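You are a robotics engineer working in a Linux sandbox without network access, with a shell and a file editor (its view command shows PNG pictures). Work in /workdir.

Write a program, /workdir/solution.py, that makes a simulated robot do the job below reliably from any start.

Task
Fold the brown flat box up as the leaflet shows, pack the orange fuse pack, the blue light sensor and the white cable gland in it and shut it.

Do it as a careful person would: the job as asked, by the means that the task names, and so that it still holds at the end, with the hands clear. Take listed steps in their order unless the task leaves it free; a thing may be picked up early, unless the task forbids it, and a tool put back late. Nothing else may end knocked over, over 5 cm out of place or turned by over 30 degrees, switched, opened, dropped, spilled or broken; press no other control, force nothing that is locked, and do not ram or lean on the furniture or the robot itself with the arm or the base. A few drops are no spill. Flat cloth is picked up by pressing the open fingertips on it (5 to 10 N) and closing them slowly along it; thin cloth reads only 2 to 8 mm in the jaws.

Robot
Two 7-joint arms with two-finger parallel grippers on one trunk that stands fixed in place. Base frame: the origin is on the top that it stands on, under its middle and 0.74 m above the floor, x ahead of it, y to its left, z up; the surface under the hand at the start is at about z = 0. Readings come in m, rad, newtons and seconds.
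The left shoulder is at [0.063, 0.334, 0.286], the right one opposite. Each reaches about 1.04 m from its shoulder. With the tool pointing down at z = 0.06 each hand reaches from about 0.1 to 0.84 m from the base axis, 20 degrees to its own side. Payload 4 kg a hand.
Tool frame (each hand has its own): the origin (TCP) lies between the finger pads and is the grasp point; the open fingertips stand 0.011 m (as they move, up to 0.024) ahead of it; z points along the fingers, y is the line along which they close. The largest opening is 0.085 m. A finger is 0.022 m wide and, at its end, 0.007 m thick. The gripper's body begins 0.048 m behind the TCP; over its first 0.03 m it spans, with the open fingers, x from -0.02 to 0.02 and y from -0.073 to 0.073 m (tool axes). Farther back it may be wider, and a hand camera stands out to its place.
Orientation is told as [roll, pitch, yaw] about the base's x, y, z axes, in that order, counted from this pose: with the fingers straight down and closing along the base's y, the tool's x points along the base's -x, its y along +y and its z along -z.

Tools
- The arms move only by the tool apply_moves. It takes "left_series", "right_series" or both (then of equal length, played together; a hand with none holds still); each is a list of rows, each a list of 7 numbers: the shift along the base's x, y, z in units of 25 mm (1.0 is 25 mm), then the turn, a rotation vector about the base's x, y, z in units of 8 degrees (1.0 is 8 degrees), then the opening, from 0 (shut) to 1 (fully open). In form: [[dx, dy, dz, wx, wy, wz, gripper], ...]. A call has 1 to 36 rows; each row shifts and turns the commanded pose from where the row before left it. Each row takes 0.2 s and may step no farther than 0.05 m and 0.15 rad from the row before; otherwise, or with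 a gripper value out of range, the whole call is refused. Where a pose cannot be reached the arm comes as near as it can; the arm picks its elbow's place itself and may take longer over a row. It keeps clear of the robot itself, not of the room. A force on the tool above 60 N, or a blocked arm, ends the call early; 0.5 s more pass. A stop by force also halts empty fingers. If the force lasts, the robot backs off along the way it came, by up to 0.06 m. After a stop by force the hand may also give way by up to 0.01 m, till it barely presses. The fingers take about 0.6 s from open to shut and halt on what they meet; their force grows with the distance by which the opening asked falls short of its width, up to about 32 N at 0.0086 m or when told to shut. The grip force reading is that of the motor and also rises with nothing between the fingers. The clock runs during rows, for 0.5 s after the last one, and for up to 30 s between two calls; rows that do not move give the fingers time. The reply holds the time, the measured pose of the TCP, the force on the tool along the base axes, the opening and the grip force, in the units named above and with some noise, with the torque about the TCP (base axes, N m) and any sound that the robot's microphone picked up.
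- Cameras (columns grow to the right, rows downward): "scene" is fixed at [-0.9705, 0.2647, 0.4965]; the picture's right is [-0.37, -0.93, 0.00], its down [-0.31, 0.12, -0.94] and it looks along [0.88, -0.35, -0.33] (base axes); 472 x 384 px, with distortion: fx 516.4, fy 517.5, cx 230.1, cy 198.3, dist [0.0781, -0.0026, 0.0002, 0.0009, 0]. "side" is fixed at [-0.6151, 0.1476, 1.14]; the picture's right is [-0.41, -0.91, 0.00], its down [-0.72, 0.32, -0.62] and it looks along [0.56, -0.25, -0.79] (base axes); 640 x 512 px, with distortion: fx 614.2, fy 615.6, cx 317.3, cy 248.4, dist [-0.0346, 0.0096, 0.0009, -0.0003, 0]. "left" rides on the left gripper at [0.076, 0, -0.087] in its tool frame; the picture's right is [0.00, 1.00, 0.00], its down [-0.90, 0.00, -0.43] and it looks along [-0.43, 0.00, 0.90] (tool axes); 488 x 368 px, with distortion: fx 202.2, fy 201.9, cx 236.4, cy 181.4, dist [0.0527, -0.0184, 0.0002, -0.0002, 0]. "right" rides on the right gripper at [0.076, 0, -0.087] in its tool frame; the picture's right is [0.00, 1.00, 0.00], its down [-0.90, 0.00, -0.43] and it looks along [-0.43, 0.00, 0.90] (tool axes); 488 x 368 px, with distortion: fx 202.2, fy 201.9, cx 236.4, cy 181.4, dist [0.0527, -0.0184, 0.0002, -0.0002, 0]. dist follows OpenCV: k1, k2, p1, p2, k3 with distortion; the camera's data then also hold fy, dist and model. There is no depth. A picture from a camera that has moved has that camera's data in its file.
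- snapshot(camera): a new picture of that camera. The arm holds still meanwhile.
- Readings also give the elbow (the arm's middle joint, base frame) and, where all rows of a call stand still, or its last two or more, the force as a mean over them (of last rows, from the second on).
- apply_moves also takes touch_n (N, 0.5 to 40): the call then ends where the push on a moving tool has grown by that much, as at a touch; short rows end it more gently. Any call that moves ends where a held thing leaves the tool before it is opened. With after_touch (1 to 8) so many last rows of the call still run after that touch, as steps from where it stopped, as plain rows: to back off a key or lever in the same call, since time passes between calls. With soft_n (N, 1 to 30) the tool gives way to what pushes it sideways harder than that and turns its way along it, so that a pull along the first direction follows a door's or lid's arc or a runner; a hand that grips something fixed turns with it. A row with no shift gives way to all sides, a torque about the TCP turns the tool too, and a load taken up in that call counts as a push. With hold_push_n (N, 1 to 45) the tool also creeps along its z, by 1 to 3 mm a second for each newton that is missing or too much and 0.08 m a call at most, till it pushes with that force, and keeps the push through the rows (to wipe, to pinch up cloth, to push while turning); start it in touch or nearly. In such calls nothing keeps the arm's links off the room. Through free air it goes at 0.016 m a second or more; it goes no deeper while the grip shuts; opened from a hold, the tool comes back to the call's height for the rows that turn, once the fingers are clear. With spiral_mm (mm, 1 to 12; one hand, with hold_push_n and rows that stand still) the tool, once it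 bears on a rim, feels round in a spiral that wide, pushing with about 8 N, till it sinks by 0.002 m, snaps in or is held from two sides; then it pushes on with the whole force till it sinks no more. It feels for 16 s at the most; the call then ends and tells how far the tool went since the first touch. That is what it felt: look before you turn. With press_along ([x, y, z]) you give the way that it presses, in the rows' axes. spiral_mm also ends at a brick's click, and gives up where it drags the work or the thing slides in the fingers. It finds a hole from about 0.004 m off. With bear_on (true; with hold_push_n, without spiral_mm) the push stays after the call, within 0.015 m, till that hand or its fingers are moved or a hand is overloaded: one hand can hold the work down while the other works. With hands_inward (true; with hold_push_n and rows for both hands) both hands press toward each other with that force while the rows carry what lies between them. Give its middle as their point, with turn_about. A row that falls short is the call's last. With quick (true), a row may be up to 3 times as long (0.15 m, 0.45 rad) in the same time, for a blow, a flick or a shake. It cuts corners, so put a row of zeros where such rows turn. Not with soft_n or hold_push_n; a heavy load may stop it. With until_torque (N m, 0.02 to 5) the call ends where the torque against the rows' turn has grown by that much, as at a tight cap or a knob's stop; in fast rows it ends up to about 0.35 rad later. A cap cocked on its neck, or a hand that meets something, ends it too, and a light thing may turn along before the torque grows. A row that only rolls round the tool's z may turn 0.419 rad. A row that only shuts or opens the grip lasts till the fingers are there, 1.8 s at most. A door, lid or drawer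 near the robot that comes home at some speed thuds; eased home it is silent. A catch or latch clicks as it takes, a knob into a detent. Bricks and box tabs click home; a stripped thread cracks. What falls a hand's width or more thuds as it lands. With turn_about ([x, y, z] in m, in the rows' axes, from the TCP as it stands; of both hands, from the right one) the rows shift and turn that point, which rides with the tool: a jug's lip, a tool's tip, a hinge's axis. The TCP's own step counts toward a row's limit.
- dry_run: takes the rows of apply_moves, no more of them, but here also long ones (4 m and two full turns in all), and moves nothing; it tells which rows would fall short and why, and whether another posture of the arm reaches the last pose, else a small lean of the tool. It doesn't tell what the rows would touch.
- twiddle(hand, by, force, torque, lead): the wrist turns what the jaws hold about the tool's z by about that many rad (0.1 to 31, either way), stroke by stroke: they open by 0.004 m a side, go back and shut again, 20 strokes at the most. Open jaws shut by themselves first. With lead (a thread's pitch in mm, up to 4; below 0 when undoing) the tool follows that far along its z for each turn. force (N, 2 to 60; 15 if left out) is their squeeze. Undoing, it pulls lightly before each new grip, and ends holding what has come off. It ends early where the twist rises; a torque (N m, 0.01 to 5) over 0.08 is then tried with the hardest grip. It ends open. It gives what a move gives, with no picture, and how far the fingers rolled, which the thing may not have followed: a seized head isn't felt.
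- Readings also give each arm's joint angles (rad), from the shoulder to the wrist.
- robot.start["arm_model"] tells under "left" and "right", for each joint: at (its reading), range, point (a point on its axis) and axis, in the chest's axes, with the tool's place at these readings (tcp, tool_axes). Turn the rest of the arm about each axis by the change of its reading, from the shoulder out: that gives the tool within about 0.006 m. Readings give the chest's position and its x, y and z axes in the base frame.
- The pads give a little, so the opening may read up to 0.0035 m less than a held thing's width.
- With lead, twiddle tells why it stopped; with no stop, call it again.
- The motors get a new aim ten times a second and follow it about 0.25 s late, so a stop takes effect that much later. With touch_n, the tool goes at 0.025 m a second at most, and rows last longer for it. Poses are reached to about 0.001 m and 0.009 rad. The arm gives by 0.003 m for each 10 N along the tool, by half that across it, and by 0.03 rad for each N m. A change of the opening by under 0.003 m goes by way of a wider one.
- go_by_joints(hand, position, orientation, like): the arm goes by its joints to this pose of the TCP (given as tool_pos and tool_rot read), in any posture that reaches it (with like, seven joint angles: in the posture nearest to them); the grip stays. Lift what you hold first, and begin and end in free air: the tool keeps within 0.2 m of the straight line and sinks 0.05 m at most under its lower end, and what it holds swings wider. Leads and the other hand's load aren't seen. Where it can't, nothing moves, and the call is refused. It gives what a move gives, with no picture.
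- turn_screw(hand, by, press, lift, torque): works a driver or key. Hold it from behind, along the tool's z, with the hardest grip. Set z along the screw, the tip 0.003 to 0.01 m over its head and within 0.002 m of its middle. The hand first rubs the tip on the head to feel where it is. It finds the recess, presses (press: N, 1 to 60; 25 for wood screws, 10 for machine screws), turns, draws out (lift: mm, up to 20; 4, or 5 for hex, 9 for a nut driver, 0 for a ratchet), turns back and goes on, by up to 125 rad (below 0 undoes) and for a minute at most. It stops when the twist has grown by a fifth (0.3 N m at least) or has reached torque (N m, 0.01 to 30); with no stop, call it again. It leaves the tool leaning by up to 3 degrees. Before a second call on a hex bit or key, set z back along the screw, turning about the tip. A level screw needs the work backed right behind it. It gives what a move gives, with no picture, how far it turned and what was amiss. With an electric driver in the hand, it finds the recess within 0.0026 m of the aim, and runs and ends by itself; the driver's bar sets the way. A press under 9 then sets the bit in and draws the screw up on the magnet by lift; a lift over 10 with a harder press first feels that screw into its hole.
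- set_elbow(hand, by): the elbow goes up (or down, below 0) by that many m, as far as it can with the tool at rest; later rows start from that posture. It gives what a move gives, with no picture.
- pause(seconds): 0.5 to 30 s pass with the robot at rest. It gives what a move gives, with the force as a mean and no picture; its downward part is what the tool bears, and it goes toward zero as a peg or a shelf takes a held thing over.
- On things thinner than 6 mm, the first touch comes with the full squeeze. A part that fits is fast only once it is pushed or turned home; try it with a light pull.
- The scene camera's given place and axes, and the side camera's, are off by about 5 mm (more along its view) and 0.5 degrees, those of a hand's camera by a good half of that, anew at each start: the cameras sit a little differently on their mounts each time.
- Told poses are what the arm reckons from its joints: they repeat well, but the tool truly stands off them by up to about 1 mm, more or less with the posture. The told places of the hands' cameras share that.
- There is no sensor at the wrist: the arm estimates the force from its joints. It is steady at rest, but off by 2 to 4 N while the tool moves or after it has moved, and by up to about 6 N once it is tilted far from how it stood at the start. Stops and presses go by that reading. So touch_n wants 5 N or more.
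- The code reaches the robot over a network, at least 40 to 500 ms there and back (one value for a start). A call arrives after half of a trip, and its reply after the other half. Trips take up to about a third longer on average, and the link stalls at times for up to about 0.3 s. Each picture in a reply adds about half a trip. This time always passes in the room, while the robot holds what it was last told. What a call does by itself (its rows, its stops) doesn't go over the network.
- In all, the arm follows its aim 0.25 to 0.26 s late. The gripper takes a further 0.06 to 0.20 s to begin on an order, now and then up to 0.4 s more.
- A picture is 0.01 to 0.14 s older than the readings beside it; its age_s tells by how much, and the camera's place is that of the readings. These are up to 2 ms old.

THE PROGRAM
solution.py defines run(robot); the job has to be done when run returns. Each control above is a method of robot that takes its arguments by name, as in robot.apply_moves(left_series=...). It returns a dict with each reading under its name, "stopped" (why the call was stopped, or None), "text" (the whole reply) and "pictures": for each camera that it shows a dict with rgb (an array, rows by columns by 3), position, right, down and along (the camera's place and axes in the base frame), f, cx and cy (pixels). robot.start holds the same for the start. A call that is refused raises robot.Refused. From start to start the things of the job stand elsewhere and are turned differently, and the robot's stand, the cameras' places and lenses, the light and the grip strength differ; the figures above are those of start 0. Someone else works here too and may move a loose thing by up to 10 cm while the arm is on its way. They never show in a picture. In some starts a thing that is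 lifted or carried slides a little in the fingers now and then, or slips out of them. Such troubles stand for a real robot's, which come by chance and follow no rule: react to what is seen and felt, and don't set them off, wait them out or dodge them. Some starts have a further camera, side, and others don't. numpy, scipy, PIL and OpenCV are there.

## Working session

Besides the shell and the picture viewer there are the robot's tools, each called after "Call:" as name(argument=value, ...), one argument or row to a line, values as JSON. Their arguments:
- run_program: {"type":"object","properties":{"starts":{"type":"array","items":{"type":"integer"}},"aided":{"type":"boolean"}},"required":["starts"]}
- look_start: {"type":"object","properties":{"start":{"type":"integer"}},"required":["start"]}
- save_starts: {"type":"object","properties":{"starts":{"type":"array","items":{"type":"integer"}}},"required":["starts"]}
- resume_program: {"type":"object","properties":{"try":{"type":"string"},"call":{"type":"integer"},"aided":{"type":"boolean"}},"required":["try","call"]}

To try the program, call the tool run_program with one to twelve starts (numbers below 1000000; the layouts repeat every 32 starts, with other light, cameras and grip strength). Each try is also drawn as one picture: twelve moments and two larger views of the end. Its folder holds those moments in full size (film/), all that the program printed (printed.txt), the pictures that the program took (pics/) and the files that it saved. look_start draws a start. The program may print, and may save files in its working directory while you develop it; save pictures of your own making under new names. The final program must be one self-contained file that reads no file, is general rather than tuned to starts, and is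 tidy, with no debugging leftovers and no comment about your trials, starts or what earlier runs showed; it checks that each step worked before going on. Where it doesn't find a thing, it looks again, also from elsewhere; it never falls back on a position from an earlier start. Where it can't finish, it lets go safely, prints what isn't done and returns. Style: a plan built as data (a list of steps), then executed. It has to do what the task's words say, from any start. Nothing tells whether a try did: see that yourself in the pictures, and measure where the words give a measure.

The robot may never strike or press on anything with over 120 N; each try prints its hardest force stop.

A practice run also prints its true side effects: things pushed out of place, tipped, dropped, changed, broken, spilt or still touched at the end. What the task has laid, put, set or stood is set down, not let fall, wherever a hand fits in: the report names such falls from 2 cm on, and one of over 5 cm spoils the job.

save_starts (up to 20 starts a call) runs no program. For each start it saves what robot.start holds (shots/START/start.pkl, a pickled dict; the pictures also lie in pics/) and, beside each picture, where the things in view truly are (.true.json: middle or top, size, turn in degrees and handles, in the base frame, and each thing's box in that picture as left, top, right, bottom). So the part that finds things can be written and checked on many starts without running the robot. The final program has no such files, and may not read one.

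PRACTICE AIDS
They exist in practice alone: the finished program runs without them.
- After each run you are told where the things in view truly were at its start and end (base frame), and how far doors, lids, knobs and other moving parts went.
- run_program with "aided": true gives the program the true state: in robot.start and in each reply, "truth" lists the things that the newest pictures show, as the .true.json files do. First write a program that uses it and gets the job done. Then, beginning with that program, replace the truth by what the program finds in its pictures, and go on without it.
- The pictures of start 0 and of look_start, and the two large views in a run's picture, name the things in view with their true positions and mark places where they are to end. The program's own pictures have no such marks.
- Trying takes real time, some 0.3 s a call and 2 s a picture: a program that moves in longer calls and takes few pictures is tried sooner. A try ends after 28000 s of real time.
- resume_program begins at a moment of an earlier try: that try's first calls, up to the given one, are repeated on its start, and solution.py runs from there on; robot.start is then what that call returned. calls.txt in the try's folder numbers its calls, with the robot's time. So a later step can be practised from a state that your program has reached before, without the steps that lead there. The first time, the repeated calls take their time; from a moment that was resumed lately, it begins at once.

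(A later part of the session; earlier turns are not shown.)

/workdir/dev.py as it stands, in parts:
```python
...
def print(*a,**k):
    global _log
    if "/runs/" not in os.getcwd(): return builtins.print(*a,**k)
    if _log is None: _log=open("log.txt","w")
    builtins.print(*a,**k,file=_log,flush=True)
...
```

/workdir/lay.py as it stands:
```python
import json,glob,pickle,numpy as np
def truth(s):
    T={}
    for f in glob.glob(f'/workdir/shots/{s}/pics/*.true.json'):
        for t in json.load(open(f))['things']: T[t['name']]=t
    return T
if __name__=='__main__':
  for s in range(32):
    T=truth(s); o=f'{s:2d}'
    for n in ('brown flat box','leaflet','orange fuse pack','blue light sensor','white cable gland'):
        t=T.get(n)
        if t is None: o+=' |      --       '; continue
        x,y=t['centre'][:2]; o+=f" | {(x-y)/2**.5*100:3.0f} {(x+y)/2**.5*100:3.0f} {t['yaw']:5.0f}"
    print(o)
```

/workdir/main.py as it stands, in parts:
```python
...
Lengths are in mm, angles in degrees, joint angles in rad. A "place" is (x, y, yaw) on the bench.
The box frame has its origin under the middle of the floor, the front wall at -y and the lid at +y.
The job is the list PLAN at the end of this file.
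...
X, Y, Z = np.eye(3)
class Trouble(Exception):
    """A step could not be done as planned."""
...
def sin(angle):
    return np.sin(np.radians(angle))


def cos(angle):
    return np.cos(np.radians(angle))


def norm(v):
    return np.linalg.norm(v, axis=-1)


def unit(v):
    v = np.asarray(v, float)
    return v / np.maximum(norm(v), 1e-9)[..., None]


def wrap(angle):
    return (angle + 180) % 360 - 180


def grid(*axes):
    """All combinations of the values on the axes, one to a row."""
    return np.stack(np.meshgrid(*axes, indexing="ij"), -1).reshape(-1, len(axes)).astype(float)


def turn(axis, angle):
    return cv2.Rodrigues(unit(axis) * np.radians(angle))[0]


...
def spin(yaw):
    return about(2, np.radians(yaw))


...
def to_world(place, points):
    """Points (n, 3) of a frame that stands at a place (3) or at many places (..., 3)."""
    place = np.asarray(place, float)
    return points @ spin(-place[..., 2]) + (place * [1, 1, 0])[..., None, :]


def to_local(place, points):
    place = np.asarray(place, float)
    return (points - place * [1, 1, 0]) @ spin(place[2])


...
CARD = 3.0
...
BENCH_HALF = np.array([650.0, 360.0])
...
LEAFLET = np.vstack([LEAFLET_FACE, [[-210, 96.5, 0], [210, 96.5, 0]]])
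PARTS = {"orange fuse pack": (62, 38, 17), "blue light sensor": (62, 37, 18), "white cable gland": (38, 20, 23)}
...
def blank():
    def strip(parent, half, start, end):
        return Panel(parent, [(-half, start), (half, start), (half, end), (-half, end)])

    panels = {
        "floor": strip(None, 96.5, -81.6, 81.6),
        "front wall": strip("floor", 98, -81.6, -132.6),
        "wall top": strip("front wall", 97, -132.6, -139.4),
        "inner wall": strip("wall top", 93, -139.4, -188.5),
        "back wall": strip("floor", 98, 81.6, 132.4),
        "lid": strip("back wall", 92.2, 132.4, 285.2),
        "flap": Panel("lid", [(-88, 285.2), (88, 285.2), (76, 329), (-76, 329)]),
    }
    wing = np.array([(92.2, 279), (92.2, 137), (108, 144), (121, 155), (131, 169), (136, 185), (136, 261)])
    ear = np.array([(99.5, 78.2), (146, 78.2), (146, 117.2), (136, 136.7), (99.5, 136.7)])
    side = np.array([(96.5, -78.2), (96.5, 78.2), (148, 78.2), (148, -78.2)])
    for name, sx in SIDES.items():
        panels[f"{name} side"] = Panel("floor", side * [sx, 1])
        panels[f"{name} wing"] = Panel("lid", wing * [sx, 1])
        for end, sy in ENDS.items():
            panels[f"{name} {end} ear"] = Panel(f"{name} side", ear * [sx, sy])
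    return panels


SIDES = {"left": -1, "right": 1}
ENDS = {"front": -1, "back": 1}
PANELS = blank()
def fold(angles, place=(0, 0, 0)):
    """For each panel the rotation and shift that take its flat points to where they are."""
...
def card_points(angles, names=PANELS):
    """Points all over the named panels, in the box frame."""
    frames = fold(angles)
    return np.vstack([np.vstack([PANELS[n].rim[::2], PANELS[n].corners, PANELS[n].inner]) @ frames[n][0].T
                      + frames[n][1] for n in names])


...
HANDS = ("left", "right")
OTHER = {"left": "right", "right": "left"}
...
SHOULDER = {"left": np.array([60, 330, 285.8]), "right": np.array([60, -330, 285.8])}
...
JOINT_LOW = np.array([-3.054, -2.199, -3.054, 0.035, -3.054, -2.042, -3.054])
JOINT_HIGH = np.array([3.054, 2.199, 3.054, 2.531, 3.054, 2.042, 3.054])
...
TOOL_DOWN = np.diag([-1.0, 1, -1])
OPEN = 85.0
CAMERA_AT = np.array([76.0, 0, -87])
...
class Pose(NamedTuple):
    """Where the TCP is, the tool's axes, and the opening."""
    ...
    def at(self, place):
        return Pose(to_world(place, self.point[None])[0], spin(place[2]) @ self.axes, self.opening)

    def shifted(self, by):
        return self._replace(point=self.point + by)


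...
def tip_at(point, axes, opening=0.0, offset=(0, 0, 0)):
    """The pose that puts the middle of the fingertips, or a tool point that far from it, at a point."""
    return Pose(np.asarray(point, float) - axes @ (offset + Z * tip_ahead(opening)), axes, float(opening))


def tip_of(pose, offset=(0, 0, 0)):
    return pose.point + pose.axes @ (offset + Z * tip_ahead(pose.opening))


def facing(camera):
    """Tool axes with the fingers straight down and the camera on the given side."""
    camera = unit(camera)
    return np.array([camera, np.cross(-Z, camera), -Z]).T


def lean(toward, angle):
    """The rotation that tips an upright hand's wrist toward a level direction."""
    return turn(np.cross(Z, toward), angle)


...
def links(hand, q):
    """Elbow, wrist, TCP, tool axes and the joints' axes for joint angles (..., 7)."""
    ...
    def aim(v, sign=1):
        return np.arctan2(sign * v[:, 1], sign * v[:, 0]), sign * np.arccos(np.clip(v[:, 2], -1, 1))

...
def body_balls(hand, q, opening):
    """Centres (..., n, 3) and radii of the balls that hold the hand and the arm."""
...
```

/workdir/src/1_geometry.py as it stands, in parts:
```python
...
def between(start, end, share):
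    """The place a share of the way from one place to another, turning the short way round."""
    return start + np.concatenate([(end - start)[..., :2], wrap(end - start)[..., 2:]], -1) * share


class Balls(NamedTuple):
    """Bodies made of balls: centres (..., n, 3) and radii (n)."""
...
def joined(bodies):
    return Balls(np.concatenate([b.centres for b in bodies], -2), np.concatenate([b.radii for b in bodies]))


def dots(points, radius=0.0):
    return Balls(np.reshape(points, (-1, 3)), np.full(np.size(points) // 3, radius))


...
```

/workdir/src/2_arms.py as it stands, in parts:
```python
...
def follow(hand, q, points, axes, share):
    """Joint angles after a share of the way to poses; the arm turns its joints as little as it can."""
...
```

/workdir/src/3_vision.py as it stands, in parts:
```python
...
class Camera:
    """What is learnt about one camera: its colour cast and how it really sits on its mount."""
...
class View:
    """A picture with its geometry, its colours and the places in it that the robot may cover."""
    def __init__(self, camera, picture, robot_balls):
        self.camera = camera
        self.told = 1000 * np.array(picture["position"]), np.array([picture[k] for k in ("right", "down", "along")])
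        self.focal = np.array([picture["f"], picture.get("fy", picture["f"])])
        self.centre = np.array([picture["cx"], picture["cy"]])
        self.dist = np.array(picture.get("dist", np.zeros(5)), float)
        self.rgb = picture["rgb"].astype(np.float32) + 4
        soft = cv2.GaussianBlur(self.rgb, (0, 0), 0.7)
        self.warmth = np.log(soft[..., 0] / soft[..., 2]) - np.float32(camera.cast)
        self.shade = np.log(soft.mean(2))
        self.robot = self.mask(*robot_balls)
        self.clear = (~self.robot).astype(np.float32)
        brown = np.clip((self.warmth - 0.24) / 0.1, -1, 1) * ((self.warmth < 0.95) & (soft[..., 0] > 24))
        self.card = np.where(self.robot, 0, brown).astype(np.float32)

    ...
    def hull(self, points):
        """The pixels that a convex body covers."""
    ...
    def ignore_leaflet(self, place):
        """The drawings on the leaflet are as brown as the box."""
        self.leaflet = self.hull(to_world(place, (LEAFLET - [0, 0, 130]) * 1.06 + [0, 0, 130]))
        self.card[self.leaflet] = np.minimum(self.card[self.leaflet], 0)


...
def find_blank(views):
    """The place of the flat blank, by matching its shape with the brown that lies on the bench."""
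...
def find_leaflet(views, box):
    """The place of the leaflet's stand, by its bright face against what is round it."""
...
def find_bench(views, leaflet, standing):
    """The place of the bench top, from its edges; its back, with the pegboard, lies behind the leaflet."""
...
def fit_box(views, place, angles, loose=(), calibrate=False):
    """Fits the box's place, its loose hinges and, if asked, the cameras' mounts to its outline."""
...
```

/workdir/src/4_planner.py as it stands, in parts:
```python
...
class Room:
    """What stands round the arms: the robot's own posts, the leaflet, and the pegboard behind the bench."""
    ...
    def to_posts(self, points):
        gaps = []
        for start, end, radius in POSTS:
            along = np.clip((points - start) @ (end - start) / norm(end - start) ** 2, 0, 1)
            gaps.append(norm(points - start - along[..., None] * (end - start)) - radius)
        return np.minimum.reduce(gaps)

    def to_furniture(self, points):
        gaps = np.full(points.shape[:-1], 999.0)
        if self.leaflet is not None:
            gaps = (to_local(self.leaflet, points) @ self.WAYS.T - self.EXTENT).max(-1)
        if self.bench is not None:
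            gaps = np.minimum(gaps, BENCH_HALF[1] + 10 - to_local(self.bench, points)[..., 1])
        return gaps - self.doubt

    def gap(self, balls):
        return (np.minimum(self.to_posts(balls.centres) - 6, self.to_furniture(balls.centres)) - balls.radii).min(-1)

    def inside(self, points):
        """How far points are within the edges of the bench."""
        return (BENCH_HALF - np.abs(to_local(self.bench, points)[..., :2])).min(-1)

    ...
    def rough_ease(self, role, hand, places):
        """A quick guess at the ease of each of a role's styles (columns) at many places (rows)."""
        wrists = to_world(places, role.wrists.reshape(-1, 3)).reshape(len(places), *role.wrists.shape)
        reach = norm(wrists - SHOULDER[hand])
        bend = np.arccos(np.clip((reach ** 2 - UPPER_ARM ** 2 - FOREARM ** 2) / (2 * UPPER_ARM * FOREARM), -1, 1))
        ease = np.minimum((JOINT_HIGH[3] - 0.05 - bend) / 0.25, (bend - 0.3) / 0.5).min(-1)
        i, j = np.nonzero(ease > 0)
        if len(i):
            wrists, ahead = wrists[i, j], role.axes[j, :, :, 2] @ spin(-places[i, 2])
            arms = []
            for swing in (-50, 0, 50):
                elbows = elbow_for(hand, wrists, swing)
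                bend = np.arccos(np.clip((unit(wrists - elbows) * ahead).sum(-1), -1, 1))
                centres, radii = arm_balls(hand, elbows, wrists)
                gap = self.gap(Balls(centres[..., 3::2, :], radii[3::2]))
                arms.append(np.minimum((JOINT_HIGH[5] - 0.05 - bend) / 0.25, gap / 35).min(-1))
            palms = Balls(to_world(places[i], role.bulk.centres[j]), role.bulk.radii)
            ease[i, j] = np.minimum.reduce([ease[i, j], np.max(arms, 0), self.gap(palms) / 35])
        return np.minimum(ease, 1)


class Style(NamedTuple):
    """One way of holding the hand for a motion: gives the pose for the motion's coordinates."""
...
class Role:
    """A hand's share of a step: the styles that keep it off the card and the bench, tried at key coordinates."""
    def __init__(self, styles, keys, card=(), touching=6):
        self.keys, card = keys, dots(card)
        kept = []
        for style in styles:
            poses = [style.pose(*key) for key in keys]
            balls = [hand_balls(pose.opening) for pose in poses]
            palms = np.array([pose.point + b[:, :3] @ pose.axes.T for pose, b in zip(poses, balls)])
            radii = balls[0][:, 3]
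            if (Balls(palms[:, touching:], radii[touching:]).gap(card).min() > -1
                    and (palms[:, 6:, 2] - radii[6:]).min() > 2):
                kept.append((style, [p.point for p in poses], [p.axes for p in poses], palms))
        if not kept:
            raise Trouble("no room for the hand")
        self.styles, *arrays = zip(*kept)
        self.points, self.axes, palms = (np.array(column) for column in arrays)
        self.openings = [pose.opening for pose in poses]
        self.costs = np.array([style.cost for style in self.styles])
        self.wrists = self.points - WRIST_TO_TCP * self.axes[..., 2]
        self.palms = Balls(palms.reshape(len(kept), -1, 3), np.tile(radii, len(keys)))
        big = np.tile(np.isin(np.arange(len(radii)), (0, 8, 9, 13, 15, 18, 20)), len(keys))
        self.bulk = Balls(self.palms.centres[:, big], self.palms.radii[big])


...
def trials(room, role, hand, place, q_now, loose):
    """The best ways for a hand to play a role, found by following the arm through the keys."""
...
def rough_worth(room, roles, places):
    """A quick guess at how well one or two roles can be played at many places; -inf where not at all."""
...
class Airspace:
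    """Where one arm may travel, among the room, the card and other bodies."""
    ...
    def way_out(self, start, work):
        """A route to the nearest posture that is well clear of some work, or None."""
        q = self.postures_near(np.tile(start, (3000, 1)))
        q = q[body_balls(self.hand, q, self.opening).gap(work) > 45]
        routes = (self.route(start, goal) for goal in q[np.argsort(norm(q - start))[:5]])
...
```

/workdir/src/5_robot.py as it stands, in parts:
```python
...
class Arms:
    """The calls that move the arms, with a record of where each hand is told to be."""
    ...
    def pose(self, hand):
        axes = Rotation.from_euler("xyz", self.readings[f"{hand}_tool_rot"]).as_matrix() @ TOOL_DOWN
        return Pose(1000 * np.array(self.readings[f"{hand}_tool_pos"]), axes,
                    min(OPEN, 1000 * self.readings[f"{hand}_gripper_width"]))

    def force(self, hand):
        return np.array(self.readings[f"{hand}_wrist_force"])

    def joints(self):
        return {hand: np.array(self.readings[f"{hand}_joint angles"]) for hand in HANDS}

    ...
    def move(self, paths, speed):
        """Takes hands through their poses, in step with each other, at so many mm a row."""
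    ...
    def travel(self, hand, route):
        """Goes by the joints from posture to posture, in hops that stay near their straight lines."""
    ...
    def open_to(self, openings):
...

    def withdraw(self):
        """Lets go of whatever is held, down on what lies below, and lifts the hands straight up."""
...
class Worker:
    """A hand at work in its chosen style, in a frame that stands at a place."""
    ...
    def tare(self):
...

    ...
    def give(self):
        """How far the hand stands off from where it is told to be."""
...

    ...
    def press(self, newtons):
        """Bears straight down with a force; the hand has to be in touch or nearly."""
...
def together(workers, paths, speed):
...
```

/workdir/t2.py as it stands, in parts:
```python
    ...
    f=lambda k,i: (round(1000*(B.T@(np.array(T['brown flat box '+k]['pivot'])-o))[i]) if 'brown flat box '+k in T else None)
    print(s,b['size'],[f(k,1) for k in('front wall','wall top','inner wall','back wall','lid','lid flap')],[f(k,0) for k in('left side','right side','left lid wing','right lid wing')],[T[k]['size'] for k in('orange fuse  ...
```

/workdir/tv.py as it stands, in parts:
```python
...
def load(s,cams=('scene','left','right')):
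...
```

```bash
cd /workdir && cat > src/6_job.py <<'E'


# ---------------------------------------------------------------- the job's state, and getting to the work

def apart(a, b):
    """How far two places are from each other, a degree counting as 3 mm."""
    return np.hypot(norm((a - b)[..., :2]), 3 * wrap((a - b)[..., 2]))


@cache
def viewpoints(height, away_from=None):
    """The role of holding the hand's camera over a frame's origin, turned away from a given azimuth."""
    def style(azimuth, tilt, aside):
        axes = lean(X, tilt) @ facing(X)
        camera = height * np.array([np.tan(np.radians(8 + tilt)), aside, 1])
        pose = Pose(camera - axes @ CAMERA_AT, axes, 0.0).at((0, 0, azimuth))
        return Style(lambda: pose, abs(tilt) / 80 + abs(aside) / 2)

    return Role([style(*option) for option in grid(np.arange(0, 360, 30), (-20, 0, 20), (-0.4, 0, 0.4))
                 if away_from is None or abs(wrap(option[0] - away_from)) >= 110], [()])


class Job:
    """What is known of the box, the parts and the room, kept up to date by looking."""

    def __init__(self, robot):
        self.robot, self.arms, self.room = robot, Arms(robot), Room()
        self.cameras = {name: Camera(name, picture) for name, picture in robot.start["pictures"].items()}
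        self.fixed = [name for name in self.cameras if name not in HANDS]
        self.place, self.angles = None, {}
        self.parts, self.packed = {}, set()

    def card(self, place=None):
        return to_world(self.place if place is None else place, card_points(self.angles))

    def loose(self):
        """The parts that lie on the bench, each as a ball."""
        return {name: dots([*place[:2], 5], np.hypot(*PARTS[name].size[:2]) / 2 + 5)
                for name, place in self.parts.items() if name not in self.packed}

    def choose(self, roles, place, hands=HANDS):
        return choose(self.room, roles, place, self.arms.joints(), joined([dots(()), *self.loose().values()]), hands)

    def airspace(self, hand):
        return Airspace(self.room, hand, self.arms.pose(hand).opening, self.card(), self.arms.balls(OTHER[hand]))

    def step_aside(self, hand, work):
        route = self.airspace(hand).way_out(self.arms.joints()[hand], work)
        if route:
            self.arms.travel(hand, route)
        return bool(route)

    def bring(self, choice, busy=dots(())):
        """Takes the chosen hands to their first keys, and an idle arm out of their way and of a busy space."""
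        arms, goals = self.arms, {trial.hand: trial for trial in choice.trials}
        work = joined([trial.swept for trial in choice.trials] + [busy])
        arms.open_to({hand: min(arms.aim[hand].opening, goals[hand].role.openings[0] if hand in goals else 0)
                      for hand in HANDS})
        for hand in HANDS:
            if hand not in goals and arms.balls(hand).gap(work) < 25 and not self.step_aside(hand, work):
                raise Trouble(f"the {hand} arm finds no way out")
        waiting = list(goals)
        for _ in range(8):
            routes = ((hand, self.airspace(hand).route(arms.joints()[hand], goals[hand].q)) for hand in waiting
                      if body_balls(hand, goals[hand].q, 0).gap(arms.balls(OTHER[hand])) > 0)
            hand, route = next((found for found in routes if found[1]), (waiting[0], None))
            if route:
                arms.travel(hand, route)
                waiting.remove(hand)
            else:
                way = body_balls(hand, np.linspace(arms.joints()[hand], goals[hand].q, 6), 0)
                way = Balls(way.centres.reshape(-1, 3), np.tile(way.radii, 6))
                if not self.step_aside(OTHER[hand], way):
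                    self.step_aside(OTHER[hand], goals[hand].swept)
                waiting = [hand] + [other for other in goals if other != hand]
            if not waiting:
                arms.open_to({hand: trial.role.openings[0] for hand, trial in goals.items()})
                return
        raise Trouble("the arms find no way to the work")

    def view(self, name, picture=None):
        bodies = [self.arms.balls(hand) for hand in HANDS] + [dots(list(SHOULDER.values()), 100)]
        bodies += [dots(np.linspace(a, b, int(1.2 * norm(b - a) / radius) + 2), radius) for a, b, radius in POSTS]
        if self.arms.carrying:
            bodies += [dots(tip_of(self.arms.pose(hand), -8 * Z), 38) for hand in HANDS]
        body = joined(bodies)
        view = View(self.cameras[name], picture or self.robot.snapshot(camera=name)["pictures"][name],
                    Balls(body.centres, body.radii + 4))
        view.ignore_leaflet(self.room.leaflet)
        return view

    def view_from_above(self, place, height, hands=HANDS, away_from=None):
        """Takes a hand's camera over a place; gives its view, or None where no hand gets there."""
        place = np.array([place[0], place[1], 0.0])
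        choice = self.choose([viewpoints(height, away_from)], place, hands)
        if not choice:
            return None
        self.bring(choice, dots([place + Z * share * height for share in (0.3, 0.6)], 70))
        return self.view(choice.trials[0].hand)

    def note_furniture(self, views):
        leaflet = find_leaflet(views, self.place)
        if leaflet is not None:
            self.room.leaflet = leaflet
            for view in views:
                view.ignore_leaflet(leaflet)
            standing = np.vstack([to_world(leaflet, LEAFLET), *SHOULDER.values(), self.place])
            self.room.bench = find_bench(views, leaflet, standing)

    def note_parts(self, views):
        """Takes over where views show the parts, the nearest view counting; gives the names of those seen."""
        seen = set()
        for name in PARTS:
            finds = [find for view in views for find in find_part(view, name) if self.room.inside(find.place) > 0]
            if finds:
                place = min(finds, key=lambda find: find.doubt).place
                before = self.parts.get(name, place)
                self.parts[name] = np.array([*place[:2], before[2] + wrap(2 * (place[2] - before[2])) / 2])
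                seen.add(name)
        return seen

    def survey(self):
        """Finds the blank, the furniture and the parts, and learns how the cameras sit on the hands."""
        first = [self.view(name, picture) for name, picture in self.robot.start["pictures"].items()]
        self.place = find_blank(first)
        if self.place is None:
            raise Trouble("the flat box is nowhere to be seen")
        self.note_furniture(first)
        views = []
        for hand in HANDS:
            azimuth = None
            for _ in range(2):
                view = self.view_from_above(to_world(self.place, 40 * Y[None])[0], 430, [hand], azimuth)
                views += [view] if view else []
                azimuth = round(np.degrees(np.arctan2(*self.arms.pose(hand).axes[1::-1, 0])))
        views += [self.view(name) for name in self.fixed]
        self.place = fit_box(views, find_blank(views), {}, calibrate=True).place
        self.note_furniture(views)
        self.room.doubt = 12.0
        self.note_parts(views)

    def look(self, *hands):
        """Brings the box's place up to date from the given hands' cameras."""
        views = [self.view(hand) for hand in hands]
        fit = fit_box(views, self.place, self.angles, list(self.angles))
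        self.place = fit.place
        return views

    def begin(self, roles, path=()):
        """Gets hands to the start of roles on the box, clears parts out of their way, and makes sure of the box."""
        for _ in range(6):
            planned, choice = self.place, self.choose(roles, self.place)
            if not choice:
                raise Trouble("the hands do not reach the work")
            zone = joined([trial.swept for trial in choice.trials] + [dots(self.card(), -25)]
                          + [dots(self.card(place)[::3], 12) for place in path])
            if self.clear_away(zone):
                continue
            dome = grid((-60, 60), (-110, 0, 110, 220), (80,))
            self.bring(choice, dots(to_world([self.place, *path], dome), 105))
            self.look(*[trial.hand for trial in choice.trials])
            if apart(planned, self.place) < 20 and not self.in_the_way(zone):
                workers = [Worker(self.arms, trial, self.place) for trial in choice.trials]
                together(workers, [[worker.hover] for worker in workers], 20)
                return workers
        raise Trouble("the things do not stay where they were seen")

    def in_the_way(self, zone):
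        return [name for name, ball in self.loose().items() if ball.gap(zone) < 0]

    def clear_away(self, zone):
        """Puts the parts that lie in a zone on free spots of the bench; tells whether there were any."""
        names = self.in_the_way(zone)
        for name in names:
            spots = to_world(self.room.bench, grid(*[np.arange(70 - half, half - 69, 29) for half in BENCH_HALF], [0]))
            others = joined([dots(())] + [ball for other, ball in self.loose().items() if other != name])
            balls = Balls(spots[:, None] + Z * 10, np.array([40.0]))
            room = np.minimum(balls.gap(joined([zone, dots(self.card()[::3])])), 200)
            worth = room - 0.3 * norm(spots - self.parts[name] * [1, 1, 0])
            worth[(room < 20) | (balls.gap(others) < 25) | (self.room.gap(balls) < 80)] = -np.inf
            for _ in range(12):
                spot = spots[np.argmax(worth)]
                if np.isfinite(worth.max()) and self.plan_lift(name, [self.parts[name], spot + Z * self.parts[name][2]]):
                    self.shift_part(name, lambda: spot + Z * self.parts[name][2])
                    break
                worth[norm(spots - spot) < 70] = -np.inf
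            else:
                raise Trouble(f"there is no free spot for the {name}")
        return bool(names)

    def plan_lift(self, name, ends):
        try:
            return self.choose([lifting(PARTS[name], ends, self.card())], ORIGIN)
        except Trouble:
            return None

    def find_again(self, name, views=()):
        """Makes sure of where a part lies: in the views given, else from above it, else from elsewhere."""
        if name in self.note_parts(views):
            return
        middles = [self.parts[name]] if name in self.parts else []
        middles += [self.place, *to_world(self.room.bench, grid((0, 330, -330), (-110, 110), [0]))]
        for middle in middles:
            view = self.view_from_above(middle, 380)
            if view and name in self.note_parts([view]):
                return
        raise Trouble(f"the {name} is nowhere to be seen")

    def shift_part(self, name, target, boxed=False):
        """Picks a part up and sets it down on the bench or in the box, at the place that target() gives."""
        arms, width = self.arms, PARTS[name].size[1]
        for _ in range(4):
            ends = [self.parts[name], target()]
            choice = self.plan_lift(name, ends)
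            if not choice:
                raise Trouble(f"no hand can take the {name} to its place")
            self.bring(choice)
            hand = Worker(arms, choice.trials[0], ORIGIN)
            self.find_again(name, [self.view(hand.hand)])
            if apart(ends[0], self.parts[name]) < 45 and norm(arms.joints()[hand.hand] - choice.trials[0].q) < 0.2:
                break
        else:
            raise Trouble(f"the {name} does not stay where it was seen")
        ends[0] = self.parts[name]
        hand.go((0, 60, width + 24), speed=20)
        hand.go((0, 3, width + 24), speed=8)
        hand.go((0, 3, 0))
        if abs(arms.pose(hand.hand).opening - width) > 9:
            raise Trouble(f"the fingers missed the {name}")
        arms.carrying = True
        hand.go(*[(share, None, 0) for share in np.linspace(0, 1, 7)], speed=18)
        if boxed:
            self.look(hand.hand)
            ends[1] = target()
        low = 3.5 + CARD * boxed
        hand.go((1, None, 0), (1, low + 14, 0), speed=10)
        hand.go((1, low, 0), speed=4)
        if arms.pose(hand.hand).opening < width - 9:
            raise Trouble(f"the {name} slipped out of the fingers")
        arms.carrying = False
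        hand.go((1, low, width + 14))
        hand.go((1, 30, width + 14), speed=8)
        hand.go((1, 110, width + 14), speed=20)
        self.parts[name] = ends[1]
        return hand.hand

    def berth(self, places, angles):
        """How far the box, folded so and at these places, is from the furniture, the posts and the bench's edge."""
        card = np.vstack([card_points(angles)[::9], *[PANELS[n].corners @ R.T + t for n, (R, t) in fold(angles).items()]])
        gaps = self.room.inside(to_world(places, np.vstack([PANELS["floor"].corners, 215 * Y]))).min(1) - 10
        on = np.nonzero(gaps > -60)[0]
        points = to_world(places[on], card)
        gaps[on] = np.minimum.reduce([gaps[on], self.room.to_furniture(points).min(1) - 5,
                                      self.room.to_posts(points[:, card[:, 2] > 8]).min(1, initial=99) - 10])
        return gaps

    def stations(self, demands):
        """Places that the box can slide to, best first for the coming steps, with how well each suits them."""
        steps = np.arange(-630, 631, 30)
        places = self.place + grid(steps, steps, np.arange(-90, 91, 10) if self.angles else [0])
        places = places[self.room.inside(places * [1, 1, 0]) > 90]
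        least = min(0, self.berth(self.place[None], self.angles)[0] - 3)
        for share in (1, 0.5, 0.25, 0.75, 0.12, 0.37, 0.62, 0.87):
            places = places[self.berth(between(self.place, places, share), self.angles) > least * (1 - share ** 3)]
        worth = -apart(places, self.place) / 1500
        for ball in self.loose().values():
            near = cdist(to_world(places, card_points(self.angles)[::25]).reshape(-1, 3), ball.centres) < 60
            worth -= 0.15 * near.reshape(len(places), -1).any(1)
        alive, angles = np.arange(len(places)), self.angles
        for k, (roles, folds) in enumerate(demands):
            angles = {**angles, **folds}
            alive = alive[self.berth(places[alive], angles) > 0]
            rough = rough_worth(self.room, roles, places[alive])
            alive, rough = alive[np.isfinite(rough)], rough[np.isfinite(rough)]
            worth[alive] += 0.7 ** k * (0.8 + rough)
            if k == 0:
                able = alive
            alive = alive[np.argsort(-worth[alive])[:600]]
        able = able[np.argsort(-worth[able])]
        return places[able], worth[able]

    def settle(self, demands, move_anyway=False):
        """Slides the box to a better place, unless the hands can do the next step well where it is."""
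        roles, folds = demands[0]
        here = self.berth(self.place[None], {**self.angles, **folds})[0] > -8 and self.choose(roles, self.place)
        if here and here.ease > 0.3 and not move_anyway:
            return
        best = (here.ease + 0.1 if here and not move_anyway else 0, None)
        places, _ = self.stations(demands)
        places = places[apart(places, self.place) > (60 if move_anyway else 20)]
        for _ in range(25):
            if not len(places) or best[0] > 0.45:
                break
            there = self.choose(roles, places[0])
            if there and there.ease > best[0] and self.choose([sliding(self, places[0])], self.place):
                best = there.ease, places[0]
            places = places[apart(places, places[0]) > 45]
        if best[1] is not None:
            (carry_box if self.angles else drag_blank)(self, best[1])

    def check(self, folds):
        """Measures hinges; tells whether each stands in its range."""
        self.angles = {**self.angles, **{name: angles[1] for name, angles in folds.items()}}
        self.look(*HANDS)
        return all(low <= self.angles[name] <= high for name, (low, _, high) in folds.items())
E
cat > src/7_steps.py <<'E'


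# ---------------------------------------------------------------- ways of holding the hand

HOVER = 115
SWAYS = (0, -12, 12, -25, 25)


def standing(*states):
    """Points of the card that is off the bench in any of these states."""
    points = np.vstack([card_points(angles) for angles in states])
    return points[points[:, 2] > 8]


def planar(root, out, camera, sway):
    """Poses in the upright plane along a level direction: how far out, how high, the outward tilt, the opening.

    With the camera in that plane, the point meant is on the fingertips' inward edge; else it is their middle.
    """
    upright, edge = turn(out, sway) @ facing(camera), -11 * (camera @ out) * X
    rise = abs(sin(sway)) * (7 if edge.any() else 11)

    def pose(r, z, tilt=0, opening=0):
        return tip_at(root + out * r + Z * (z + rise), lean(out, tilt) @ upright, opening, edge)

    return pose


def in_plane(root, out, cameras, sways=SWAYS, offsets=(0,)):
    return [Style(planar(root + offset * np.cross(Z, out), out, camera, sway), abs(sway) / 150 + abs(offset) / 300)
            for camera in cameras for sway in sways for offset in offsets]


def span(inner, outer):
    """Plane coordinates that put the two open fingertips at two points of the plane."""
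    (r0, z0), (r1, z1) = inner, outer
    return (r0 + r1) / 2, (z0 + z1) / 2, np.degrees(np.arctan2(z0 - z1, r1 - r0)), np.hypot(r1 - r0, z1 - z0)


def outer_tip(r, z, tilt, opening):
    """Plane coordinates that put the outer one of the open fingertips at a point."""
    return r - opening / 2 * cos(tilt), z + opening / 2 * sin(tilt), tilt, opening


def pressing(spot, spread, tilts):
    """Styles that set the shut fingertips on the card near a spot, the hand leaning any way."""
    def style(azimuth, tilt, roll):
        away = spin(azimuth) @ X
        axes = lean(away, tilt) @ facing(spin(azimuth + roll) @ X)
        point = spot + spread * away + Z * (CARD + np.abs(axes[2, :2]) @ (11, 7))
        return Style(lambda z, shift=ORIGIN: tip_at(point + Z * z + shift, axes), tilt / 250 + 0.03 * bool(roll))

    return [style(*option) for option in grid(np.arange(0, 360, 30), tilts, (0, 90, 180, 270))
            if option[1] or not option[2]]


@cache
def holding(y, spread_x, spread_y, *states):
    """The role of holding the box down near a point of its middle line."""
    return Role(pressing(y * Y, np.array([spread_x, spread_y, 0]), (15, 27, 38)), [(HOVER,), (50,), (0,)],
                standing(*[dict(state) for state in states]), touching=0)


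def hold_down(holder, newtons):
    holder.go((14,), speed=12)
    holder.tare()
    holder.go((-2,), speed=5)
    holder.press(newtons)


def let_go(holder):
    holder.go((4,), speed=8)
    holder.go(holder.hover, speed=25)


# ---------------------------------------------------------------- moving the things

def lifting(part, ends, card):
    """The role of taking a part from one place to another; a height of None is just clear of the card."""
    width = part.size[1]

    def style(side, tilt, half_turn, bow):
        axes = lean(X, tilt) @ facing(side * X)

        def place(share):
            across = unit(np.cross(Z, ends[1] - ends[0]))
            return between(ends[0], ends[1] + Z * half_turn, share) + bow * sin(180 * share) * across

        def pose(share, z, opening):
            if z is None:
                near = [place(s)[:2] for s in np.clip(share + np.linspace(-1, 1, 7) / 6, 0, 1)]
                z = 14 + card[cdist(card[:, :2], near).min(1) < 62, 2].max(initial=18)
            return tip_at(Z * (z + 11 * abs(sin(tilt))), axes, width)._replace(opening=opening).at(place(share))

        return Style(pose, abs(tilt) / 100 + abs(bow) / 800 + abs(wrap(ends[1][2] + half_turn - ends[0][2])) / 1200)

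    keys = [(0, 110, width + 24), (0, 3, width + 24), *[(share, None, 0) for share in np.linspace(0, 1, 7)],
            (1, 6, width + 14), (1, 110, width + 14)]
    options = grid((1, -1), (0, -15, 15, -30, 30), (0, 180), (0, -130, 130))
    return Role([style(*option) for option in options], keys, card[card[:, 2] > 8])


def sliding(job, target):
    """The role that slides the box to a place: by a wall that stands, or with a fingertip on the flat blank."""
    goal = np.r_[to_local(job.place, target * [1, 1, 0])[:2], wrap(target[2] - job.place[2])]
    if not job.angles:
        stroke = unit(goal * [1, 1, 0]) * min(170, norm(goal[:2]) / 0.55)
        styles = [style for y in (0, 205) for style in pressing(y * Y - stroke / 4, 0, (0, 20, 35))]
        return Role(styles, [(HOVER,), (0,), (0, stroke / 2), (0, stroke), (HOVER, stroke)])
    walls = {"left side": (-X, 96.5), "right side": (X, 96.5)}
    if job.angles.get("front wall", 0) > 80:
        walls["front wall"] = -Y, 78

    def carried(style, slant):
        def pose(z, opening, share):
            grip = style.pose(z * sin(slant), z * cos(slant), slant)
            return grip._replace(opening=opening).at(between(ORIGIN, goal, share))

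        return Style(pose, style.cost)

    styles = [carried(style, 90 - job.angles[name]) for name, (out, r) in walls.items()
              for style in in_plane(out * r, out, (np.cross(Z, out), np.cross(out, Z)))]
    return Role(styles, [(HOVER, 36, 0), (22, 36, 0), (22, 0, 1 / 3), (22, 0, 2 / 3), (22, 30, 1), (HOVER, 30, 1)])


def drag_blank(job, target):
    """The flat blank follows a pressed fingertip about half the way, so it takes several strokes."""
    for _ in range(10):
        if norm((target - job.place)[:2]) < 15:
            return
        target = np.r_[target[:2], job.place[2]]
        role = sliding(job, target)
        finger, = job.begin([role], between(job.place, target, np.linspace(0, 1, 6)[:, None]))
        stroke = spin(job.place[2]) @ role.keys[-1][1]
        hold_down(finger, 10)
        job.arms.move({finger.hand: [job.arms.aim[finger.hand].shifted(stroke)]}, 9)
        finger.go((20, role.keys[-1][1]), role.keys[-1], speed=20)
        job.place = job.place + 0.55 * stroke
        job.look(finger.hand)


def carry_box(job, target):
    start = job.place
    hand, = job.begin([sliding(job, target)], between(start, target, np.linspace(0, 1, 7)[:, None]))
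    hand.go((22, 36, 0), speed=10)
    hand.go((22, 0, 0))
    hand.go(*[(22, 0, share) for share in np.linspace(0, 1, 9)[1:]], speed=14)
    hand.go((22, 30, 1))
    hand.go((HOVER, 30, 1), speed=15)
    job.place = job.place + target - start
    job.look(hand.hand)


# ---------------------------------------------------------------- folding

SIDES_UP = {"left side": 80, "right side": 80}
EARS_IN = {**SIDES_UP, **{f"{side} {end} ear": 84 for side in SIDES for end in ENDS}}
CURLED = {**EARS_IN, "front wall": 19, "wall top": 64}
TRAY = {name: 90 for name in [*EARS_IN, "front wall", "wall top", "inner wall"]}
WINGS_UP = {**TRAY, "left wing": 96, "right wing": 96}
LID_READY = {**WINGS_UP, "flap": 63, "back wall": 37}


def frozen(angles):
    return tuple(angles.items())


def bear_on_edges(fingers, edge, newtons):
    """Sets fingertips on the bench outside edges of the card and pushes in with a force; gives how deep each aims."""
    together(fingers, [[(edge + 8, 6)]] * len(fingers), 12)
    for finger in fingers:
        finger.tare()
    outward = [finger.way((0, 0), (1, 0)) for finger in fingers]
    depths = np.full(len(fingers), 0.45 * newtons)
    together(fingers, [[(edge + 8, -2), (edge - depth, -2)] for depth in depths], 5)
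    for _ in range(4):
        force = np.mean([finger.force() @ out for finger, out in zip(fingers, outward)])
        if force > 0.9 * newtons or depths.max() >= 1.3 * newtons:
            break
        gives = np.array([max(3, finger.give() @ out) for finger, out in zip(fingers, outward)])
        depths = np.minimum(depths + gives * (newtons / max(force, 0.4 * newtons) - 1), 1.3 * newtons)
        together(fingers, [[(edge - depth, -2)] for depth in depths], 4)
    return depths


def prise_up(fingers, width, newtons):
    """Starts panels of a width folding by pushing on their edges and lifting, then gets under them."""
    depths = bear_on_edges(fingers, width, newtons)
    together(fingers, [[(width * cos(a) - depth * cos(max(0, a - 10)), width * sin(a) - 2 - 11 * sin(max(0, a - 10)))
                        for a in range(5, 41, 5)] for depth in depths], 3)
    fingers[0].arms.pause(2)
    together(fingers, [[(width - 8, 27), (width + 9, 30), (width + 9, 1), (width - 7, 1)]] * len(fingers), 8)


def crease(finger, width, beyond, seconds):
    """Pushes a started panel upright and on through further points, and holds it there for the crease to set."""
    rising = [(width * cos(a) - 7, 1 + width * (sin(a) - sin(15)) - max(0, a - 45) / 5.5) for a in (25, 35, 45, 60, 75, 90)]
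    finger.go(*rising, *beyond, speed=6)
    finger.arms.pause(seconds)
    finger.go(*beyond[-2::-1], (-3, 31), (14, 30), speed=10)


@cache
def edge_roles(hinge, y, width, state):
    keys = [(width + 8, HOVER), (width + 8, -2), (-3, 2), (-30, 15), (20, HOVER)]
    return tuple(Role(in_plane(np.array([sx * hinge, y, 0]), sx * X, (X, -X)), keys, standing(dict(state)))
                 for sx in SIDES.values())


def fold_pair(job, roles, width, newtons, beyond):
    """Folds two opposite panels up; the hands push against each other, so the blank stays where it is."""
    fingers = job.begin(roles)
    prise_up(fingers, width, newtons)
    first, second = fingers
    crease(first, width, beyond, 5)
    first.go((14, 2), (-3, 2), speed=10)
    crease(second, width, beyond, 5)
    together(fingers, [[(25, 30), (25, HOVER)]] * 2, 20)


@cache
def ear_roles(side, end):
    """One hand holds the floor down; the other's fingertip circles the ear's hinge, from outside or from over it."""
    sx, sy = SIDES[side], ENDS[end]

    def circling(axes, radius, climb, cost):
        def pose(angle, z=0):
            r, height = radius - 6 * climb * np.clip(angle / 90, 0, 1), 14 + 22 * climb * np.clip(angle / 55, 0, 1)
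            angle = max(angle, -45 + 10 * climb)
            return tip_at((sx * (97 - r * sin(angle)), sy * (78 + r * cos(angle)), max(z, height)), axes)

        return Style(pose, cost)

    styles = [circling(lean(sx * X, 6) @ lean(sy * Y, tilt) @ facing(camera), 42, 0, abs(tilt - 20) / 150)
              for tilt in (5, 14, 24, 34) for camera in (X, -X)]
    styles += [circling(lean(sx * X, 18) @ lean(-sy * Y, 27) @ facing(camera), 52, 1, 0.25) for camera in (Y, -Y)]
    others = [name for name in PANELS if name != f"{side} {end} ear"]
    card = np.vstack([card_points(state, others) for state in (SIDES_UP, EARS_IN)])
    return (holding(0, 35, 30, frozen(SIDES_UP), frozen(EARS_IN)),
            Role(styles, [(-45, HOVER), (-45,), (40,), (130,), (45, HOVER)], card[card[:, 2] > 8]))


def fold_ear(job, roles):
    holder, finger = job.begin(roles)
    hold_down(holder, 16)
    finger.go((-45,), speed=12)
    finger.go(*[(angle,) for angle in (-20, 0, 25, 45, 70, 90, 105, 120, 130)], speed=8)
    job.arms.pause(5)
    finger.go((100,), (70,), (45,), (45, HOVER), speed=20)
    let_go(holder)


def inner_face(wall, bend, r):
    """In the front plane, the point r along the inner wall's outside; it is bent so far against the front wall."""
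    angles = wall + np.array([0, min(90, bend * (0.6 - max(0, bend - 120) / 600)), bend])
    lengths = np.array([51, 6.8, r])
    return 81.6 + lengths @ cos(angles) + 1.5 * sin(angles[2]), 1.5 + lengths @ sin(angles) - 1.5 * cos(angles[2])


CURL = [(*inner_face(wall, bend, 33), tilt) for wall, bend, tilt in
        ((10, 25, 45), (25, 45, 35), (35, 70, 20), (38, 100, 5), (36, 120, 0), (32, 138, 0))]
RAISE = [outer_tip(81.6 + 44 * cos(a) + 1.5 * sin(a), 1.5 + 44 * sin(a) - 1.5 * cos(a), 35, OPEN)
         for a in (25, 40, 55, 70, 80, 86)]
ROLL = [span(inner_face(90, bend, 42), (78, z)) for bend, z in
        ((62, 46), (80, 42), (95, 38), (110, 32), (125, 24), (140, 16))]


@cache
def front_roles(across):
    """One hand holds the floor down while the other works on the front wall, its fingers across or along it."""
    if across:
        keys = [outer_tip(170, HOVER, 35, OPEN), outer_tip(160, 7, 35, OPEN), RAISE[-1], ROLL[0], ROLL[2],
                (78, 7, 0, 30), (78, HOVER, 0, 30)]
        worker = Role(in_plane(ORIGIN, -Y, (X, -X), (0, -10, 10, -20, 20)), keys)
    else:
        keys = [(197, HOVER), (197, -2), (128, 78), (190, 17, 45), CURL[2], CURL[-1], (180, HOVER)]
        worker = Role(in_plane(ORIGIN, -Y, (Y, -Y)), keys, standing(EARS_IN))
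    return holding(25, 25, 15, frozen(EARS_IN)), worker


def curl_front(job, roles):
    """Lifts the front strip by its edge, then creases the wall top so that the inner wall will roll in."""
    holder, finger = job.begin(roles)
    hold_down(holder, 27)
    depth, = bear_on_edges([finger], 188.5, 12)
    path = []
    for a in (6, 12, 18, 24):
        angles, lengths = a * np.array([1, 1.55, 2.05]), np.array([51, 6.8, 48.6])
        path.append((81.6 + lengths @ cos(angles) - depth * cos(2 * a - 10), lengths @ sin(angles) - 2 - 3 * sin(2 * a)))
    finger.go(*path, (152, 68), (140, 75), (128, 78), speed=3.5)
    job.arms.pause(4)
    finger.go((150, 72), (200, 72), speed=10)
    finger.go((200, 30, 45), (190, 17, 45), speed=20)
    finger.go(*CURL, speed=4.5)
    job.arms.pause(5)
    finger.go(inner_face(32, 100, 33), inner_face(25, 70, 38), (175, 85), (180, HOVER), speed=10)
    let_go(holder)


def lock_front(job, roles):
    """The outer finger raises the front wall, the inner one rolls the inner wall down; a press sets the tabs."""
    holder, hand = job.begin(roles)
    hold_down(holder, 27)
    hand.go(outer_tip(170, 30, 35, OPEN), speed=12)
    hand.go(outer_tip(160, 7, 35, OPEN), outer_tip(130, 7, 35, OPEN), *RAISE)
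    hand.tare()
    for coordinates in ROLL:
        hand.go(coordinates)
        if norm(hand.force()) > 42:
            raise Trouble("the inner wall jams")
    for coordinates in ((81, 7, 0, 36), (81, 7, 0, 28), (81, 7, 0, 20), (81, 7, 0, 12), (79, 7, 0, 0)):
        hand.go(outer_tip(*coordinates))
    job.arms.pause(2)
    hand.go((78, 7, 0, 28))
    hand.go((78, 72, 0, 28), speed=15)
    hand.go((78, 72))
    hand.tare()
    hand.go((78, 50), speed=5)
    hand.press(32)
    job.arms.pause(1)
    hand.go((78, 60), (78, HOVER), speed=15)
    let_go(holder)


@cache
def flap_roles():
    keys = [(52, HOVER), (52, -2), (-16, 28), (30, HOVER)]
    return (holding(200, 15, 15, frozen(WINGS_UP)),
            Role(in_plane(285.2 * Y, Y, (Y, -Y), offsets=(0, -30, 30)), keys, standing(WINGS_UP)))


def fold_flap(job, roles):
    """The flap is left well short of square: its spring is what keeps the lid shut."""
    holder, finger = job.begin(roles)
    hold_down(holder, 32)
    prise_up([finger], 43.8, 19)
    crease(finger, 43.8, [(-15.7, 28.2)], 4)
    finger.go((30, HOVER), speed=20)
    let_go(holder)


@cache
def back_wall_roles():
    """A grip on the front wall that tips the tray over the back wall's crease, drawing it forward as it goes."""
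    hinge = np.array([0, 81.6, CARD / 2])

    def tipping(style, draw):
        def pose(z, opening, angle=0, lift=0):
            grip, R = style.pose(0, z), turn(X, -angle)
            return Pose(hinge + R @ (grip.point - hinge) - Y * draw * min(1, angle / 40) + Z * lift, R @ grip.axes, opening)

        return Style(pose, style.cost)

    styles = [tipping(style, draw) for style in in_plane(-78 * Y, -Y, (X, -X), SWAYS + (-35, 35)) for draw in (0, 75, 150)]
    return Role(styles, [(HOVER, 28), (14, 28), (14, 0, 20), (14, 0, 40), (14, 0, 66), (14, 0, 92)]),


def fold_back_wall(job, roles):
    hand, = job.begin(roles)
    hand.go((14, 28), speed=10)
    hand.go((14, 0))
    angles = (5, 10, 15, 20, 30, 40, 50, 60, 70, 80, 92)
    hand.go(*[(14, 0, angle, -2) for angle in angles], speed=18)
    job.arms.pause(5)
    hand.go(*[(14, 0, angle, 1) for angle in angles[-2::-1]], (14, 0), speed=22)
    hand.go((14, 28))
    hand.go((HOVER, 28), speed=15)


# ---------------------------------------------------------------- packing and shutting

def packing_roles(job, name):
    """What packing asks of the box's place: a hand that can pick the part up has to reach the part's slot."""
    slot = np.array(PARTS[name].slot, float)
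    role = lifting(PARTS[name], [slot, slot], card_points(LID_READY))
    pick = lifting(PARTS[name], [job.parts[name]] * 2, np.zeros((0, 3)))
    role.hands = [hand for hand in HANDS if job.room.rough_ease(pick, hand, ORIGIN[None]).max() > 0.1]
    return role,


def pack(job, _, name):
    slot = np.array(PARTS[name].slot, float)
    job.shift_part(name, lambda: to_world(job.place, slot[None] * [1, 1, 0])[0] + Z * (job.place[2] + slot[2]), True)
    job.packed.add(name)


def on_lid(angle, r):
    """In the back plane, the point r along the lid's outside when it stands so far open."""
    return 81.6 - r * cos(angle) + 1.5 * sin(angle), 52.5 + r * sin(angle) + 1.5 * cos(angle)


SWING = [(81.6 + r * cos(a), r * sin(a) - 3, 25) for a, r in ((40, 192), (48, 190), (60, 185), (75, 180), (90, 175),
                                                              (100, 172), (108, 168), (116, 163), (124, 157), (132, 151))]


@cache
def shutting_roles():
    rear = [(290, 215, 25), (290, 100, 25), SWING[2], SWING[-1], span(on_lid(30, 62), (84, 38)),
            span(on_lid(-6, 62), (84, 28)), span(on_lid(40, 62), (110, 70))]
    front = [(125, HOVER, 30, OPEN), (84, 38, 30, OPEN), (125, 110, 40, OPEN), (58, 75, 40, OPEN)]
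    return (Role(in_plane(ORIGIN, Y, (X, -X)), rear), Role(in_plane(ORIGIN, -Y, (-Y,), (0, -8, 8)), front))


def shut_lid(job, roles):
    """The rear hand swings the lid over and presses it home; the front one stops the box, then tucks the flap in."""
    rear, front = job.begin(roles)
    front.go((100, 38, 30, OPEN), speed=12)
    front.go((84, 38, 30, OPEN))
    rear.go((290, 100, 25), (255, 105, 25), *SWING, speed=12)
    near, far = np.array(on_lid(30, 62)), np.array(on_lid(30, 110))
    rear.go(span(far, far + (4, -3)), span(far, far + (57, -40)), span(near, near + (62, -42)), span(near, (84, 38)), speed=8)
    front.go((125, 50, 40, OPEN), (125, 110, 40, OPEN), speed=20)
    rear.go(span(on_lid(22, 62), (84, 36)), speed=8)
    front.go(*[(r, z, 40, OPEN) for r, z in ((88, 100), (76, 90), (68, 80), (58, 75))], speed=8)
    rear.go(span(on_lid(16, 62), (84, 34)), span(on_lid(10, 62), (84, 32)), speed=8)
    front.go((100, 80, 40, OPEN), speed=8)
    rear.go(span(on_lid(4, 62), (84, 30)), span(on_lid(-6, 62), (84, 28)), speed=6)
    job.arms.pause(3)
    rear.go(span(on_lid(3, 62), (88, 32)), span(on_lid(40, 62), (110, 70)), span((30, 170), (100, 140)), speed=10)
    front.go((140, HOVER + 20, 40, OPEN), speed=20)
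E
cat > src/8_plan.py <<'E'


# ---------------------------------------------------------------- the plan

class Step(NamedTuple):
    """What to do, the hands' roles in it, and for each hinge that it folds (least, usual, most) degrees."""
    name: str
    roles: Callable
    act: Callable
    folds: dict = {}

    def demand(self, job):
        return self.roles(job), {name: angles[1] for name, angles in self.folds.items()}


PLAN = [
    Step("fold the sides up", lambda job: edge_roles(96.5, 0, 51.5, ()),
         partial(fold_pair, width=51.5, newtons=27, beyond=[(-16, 28), (-26, 22)]),
         {"left side": (68, 80, 100), "right side": (68, 80, 100)}),
    *[Step(f"turn the {side} {end} ear in", lambda job, key=(side, end): ear_roles(*key), fold_ear,
           {f"{side} {end} ear": (70, 84, 110)}) for end in ("back", "front") for side in SIDES],
    Step("crease the front wall", lambda job: front_roles(False), curl_front,
         {"front wall": (5, 19, 60), "wall top": (45, 64, 100)}),
    Step("roll the inner wall in and lock its tabs", lambda job: front_roles(True), lock_front,
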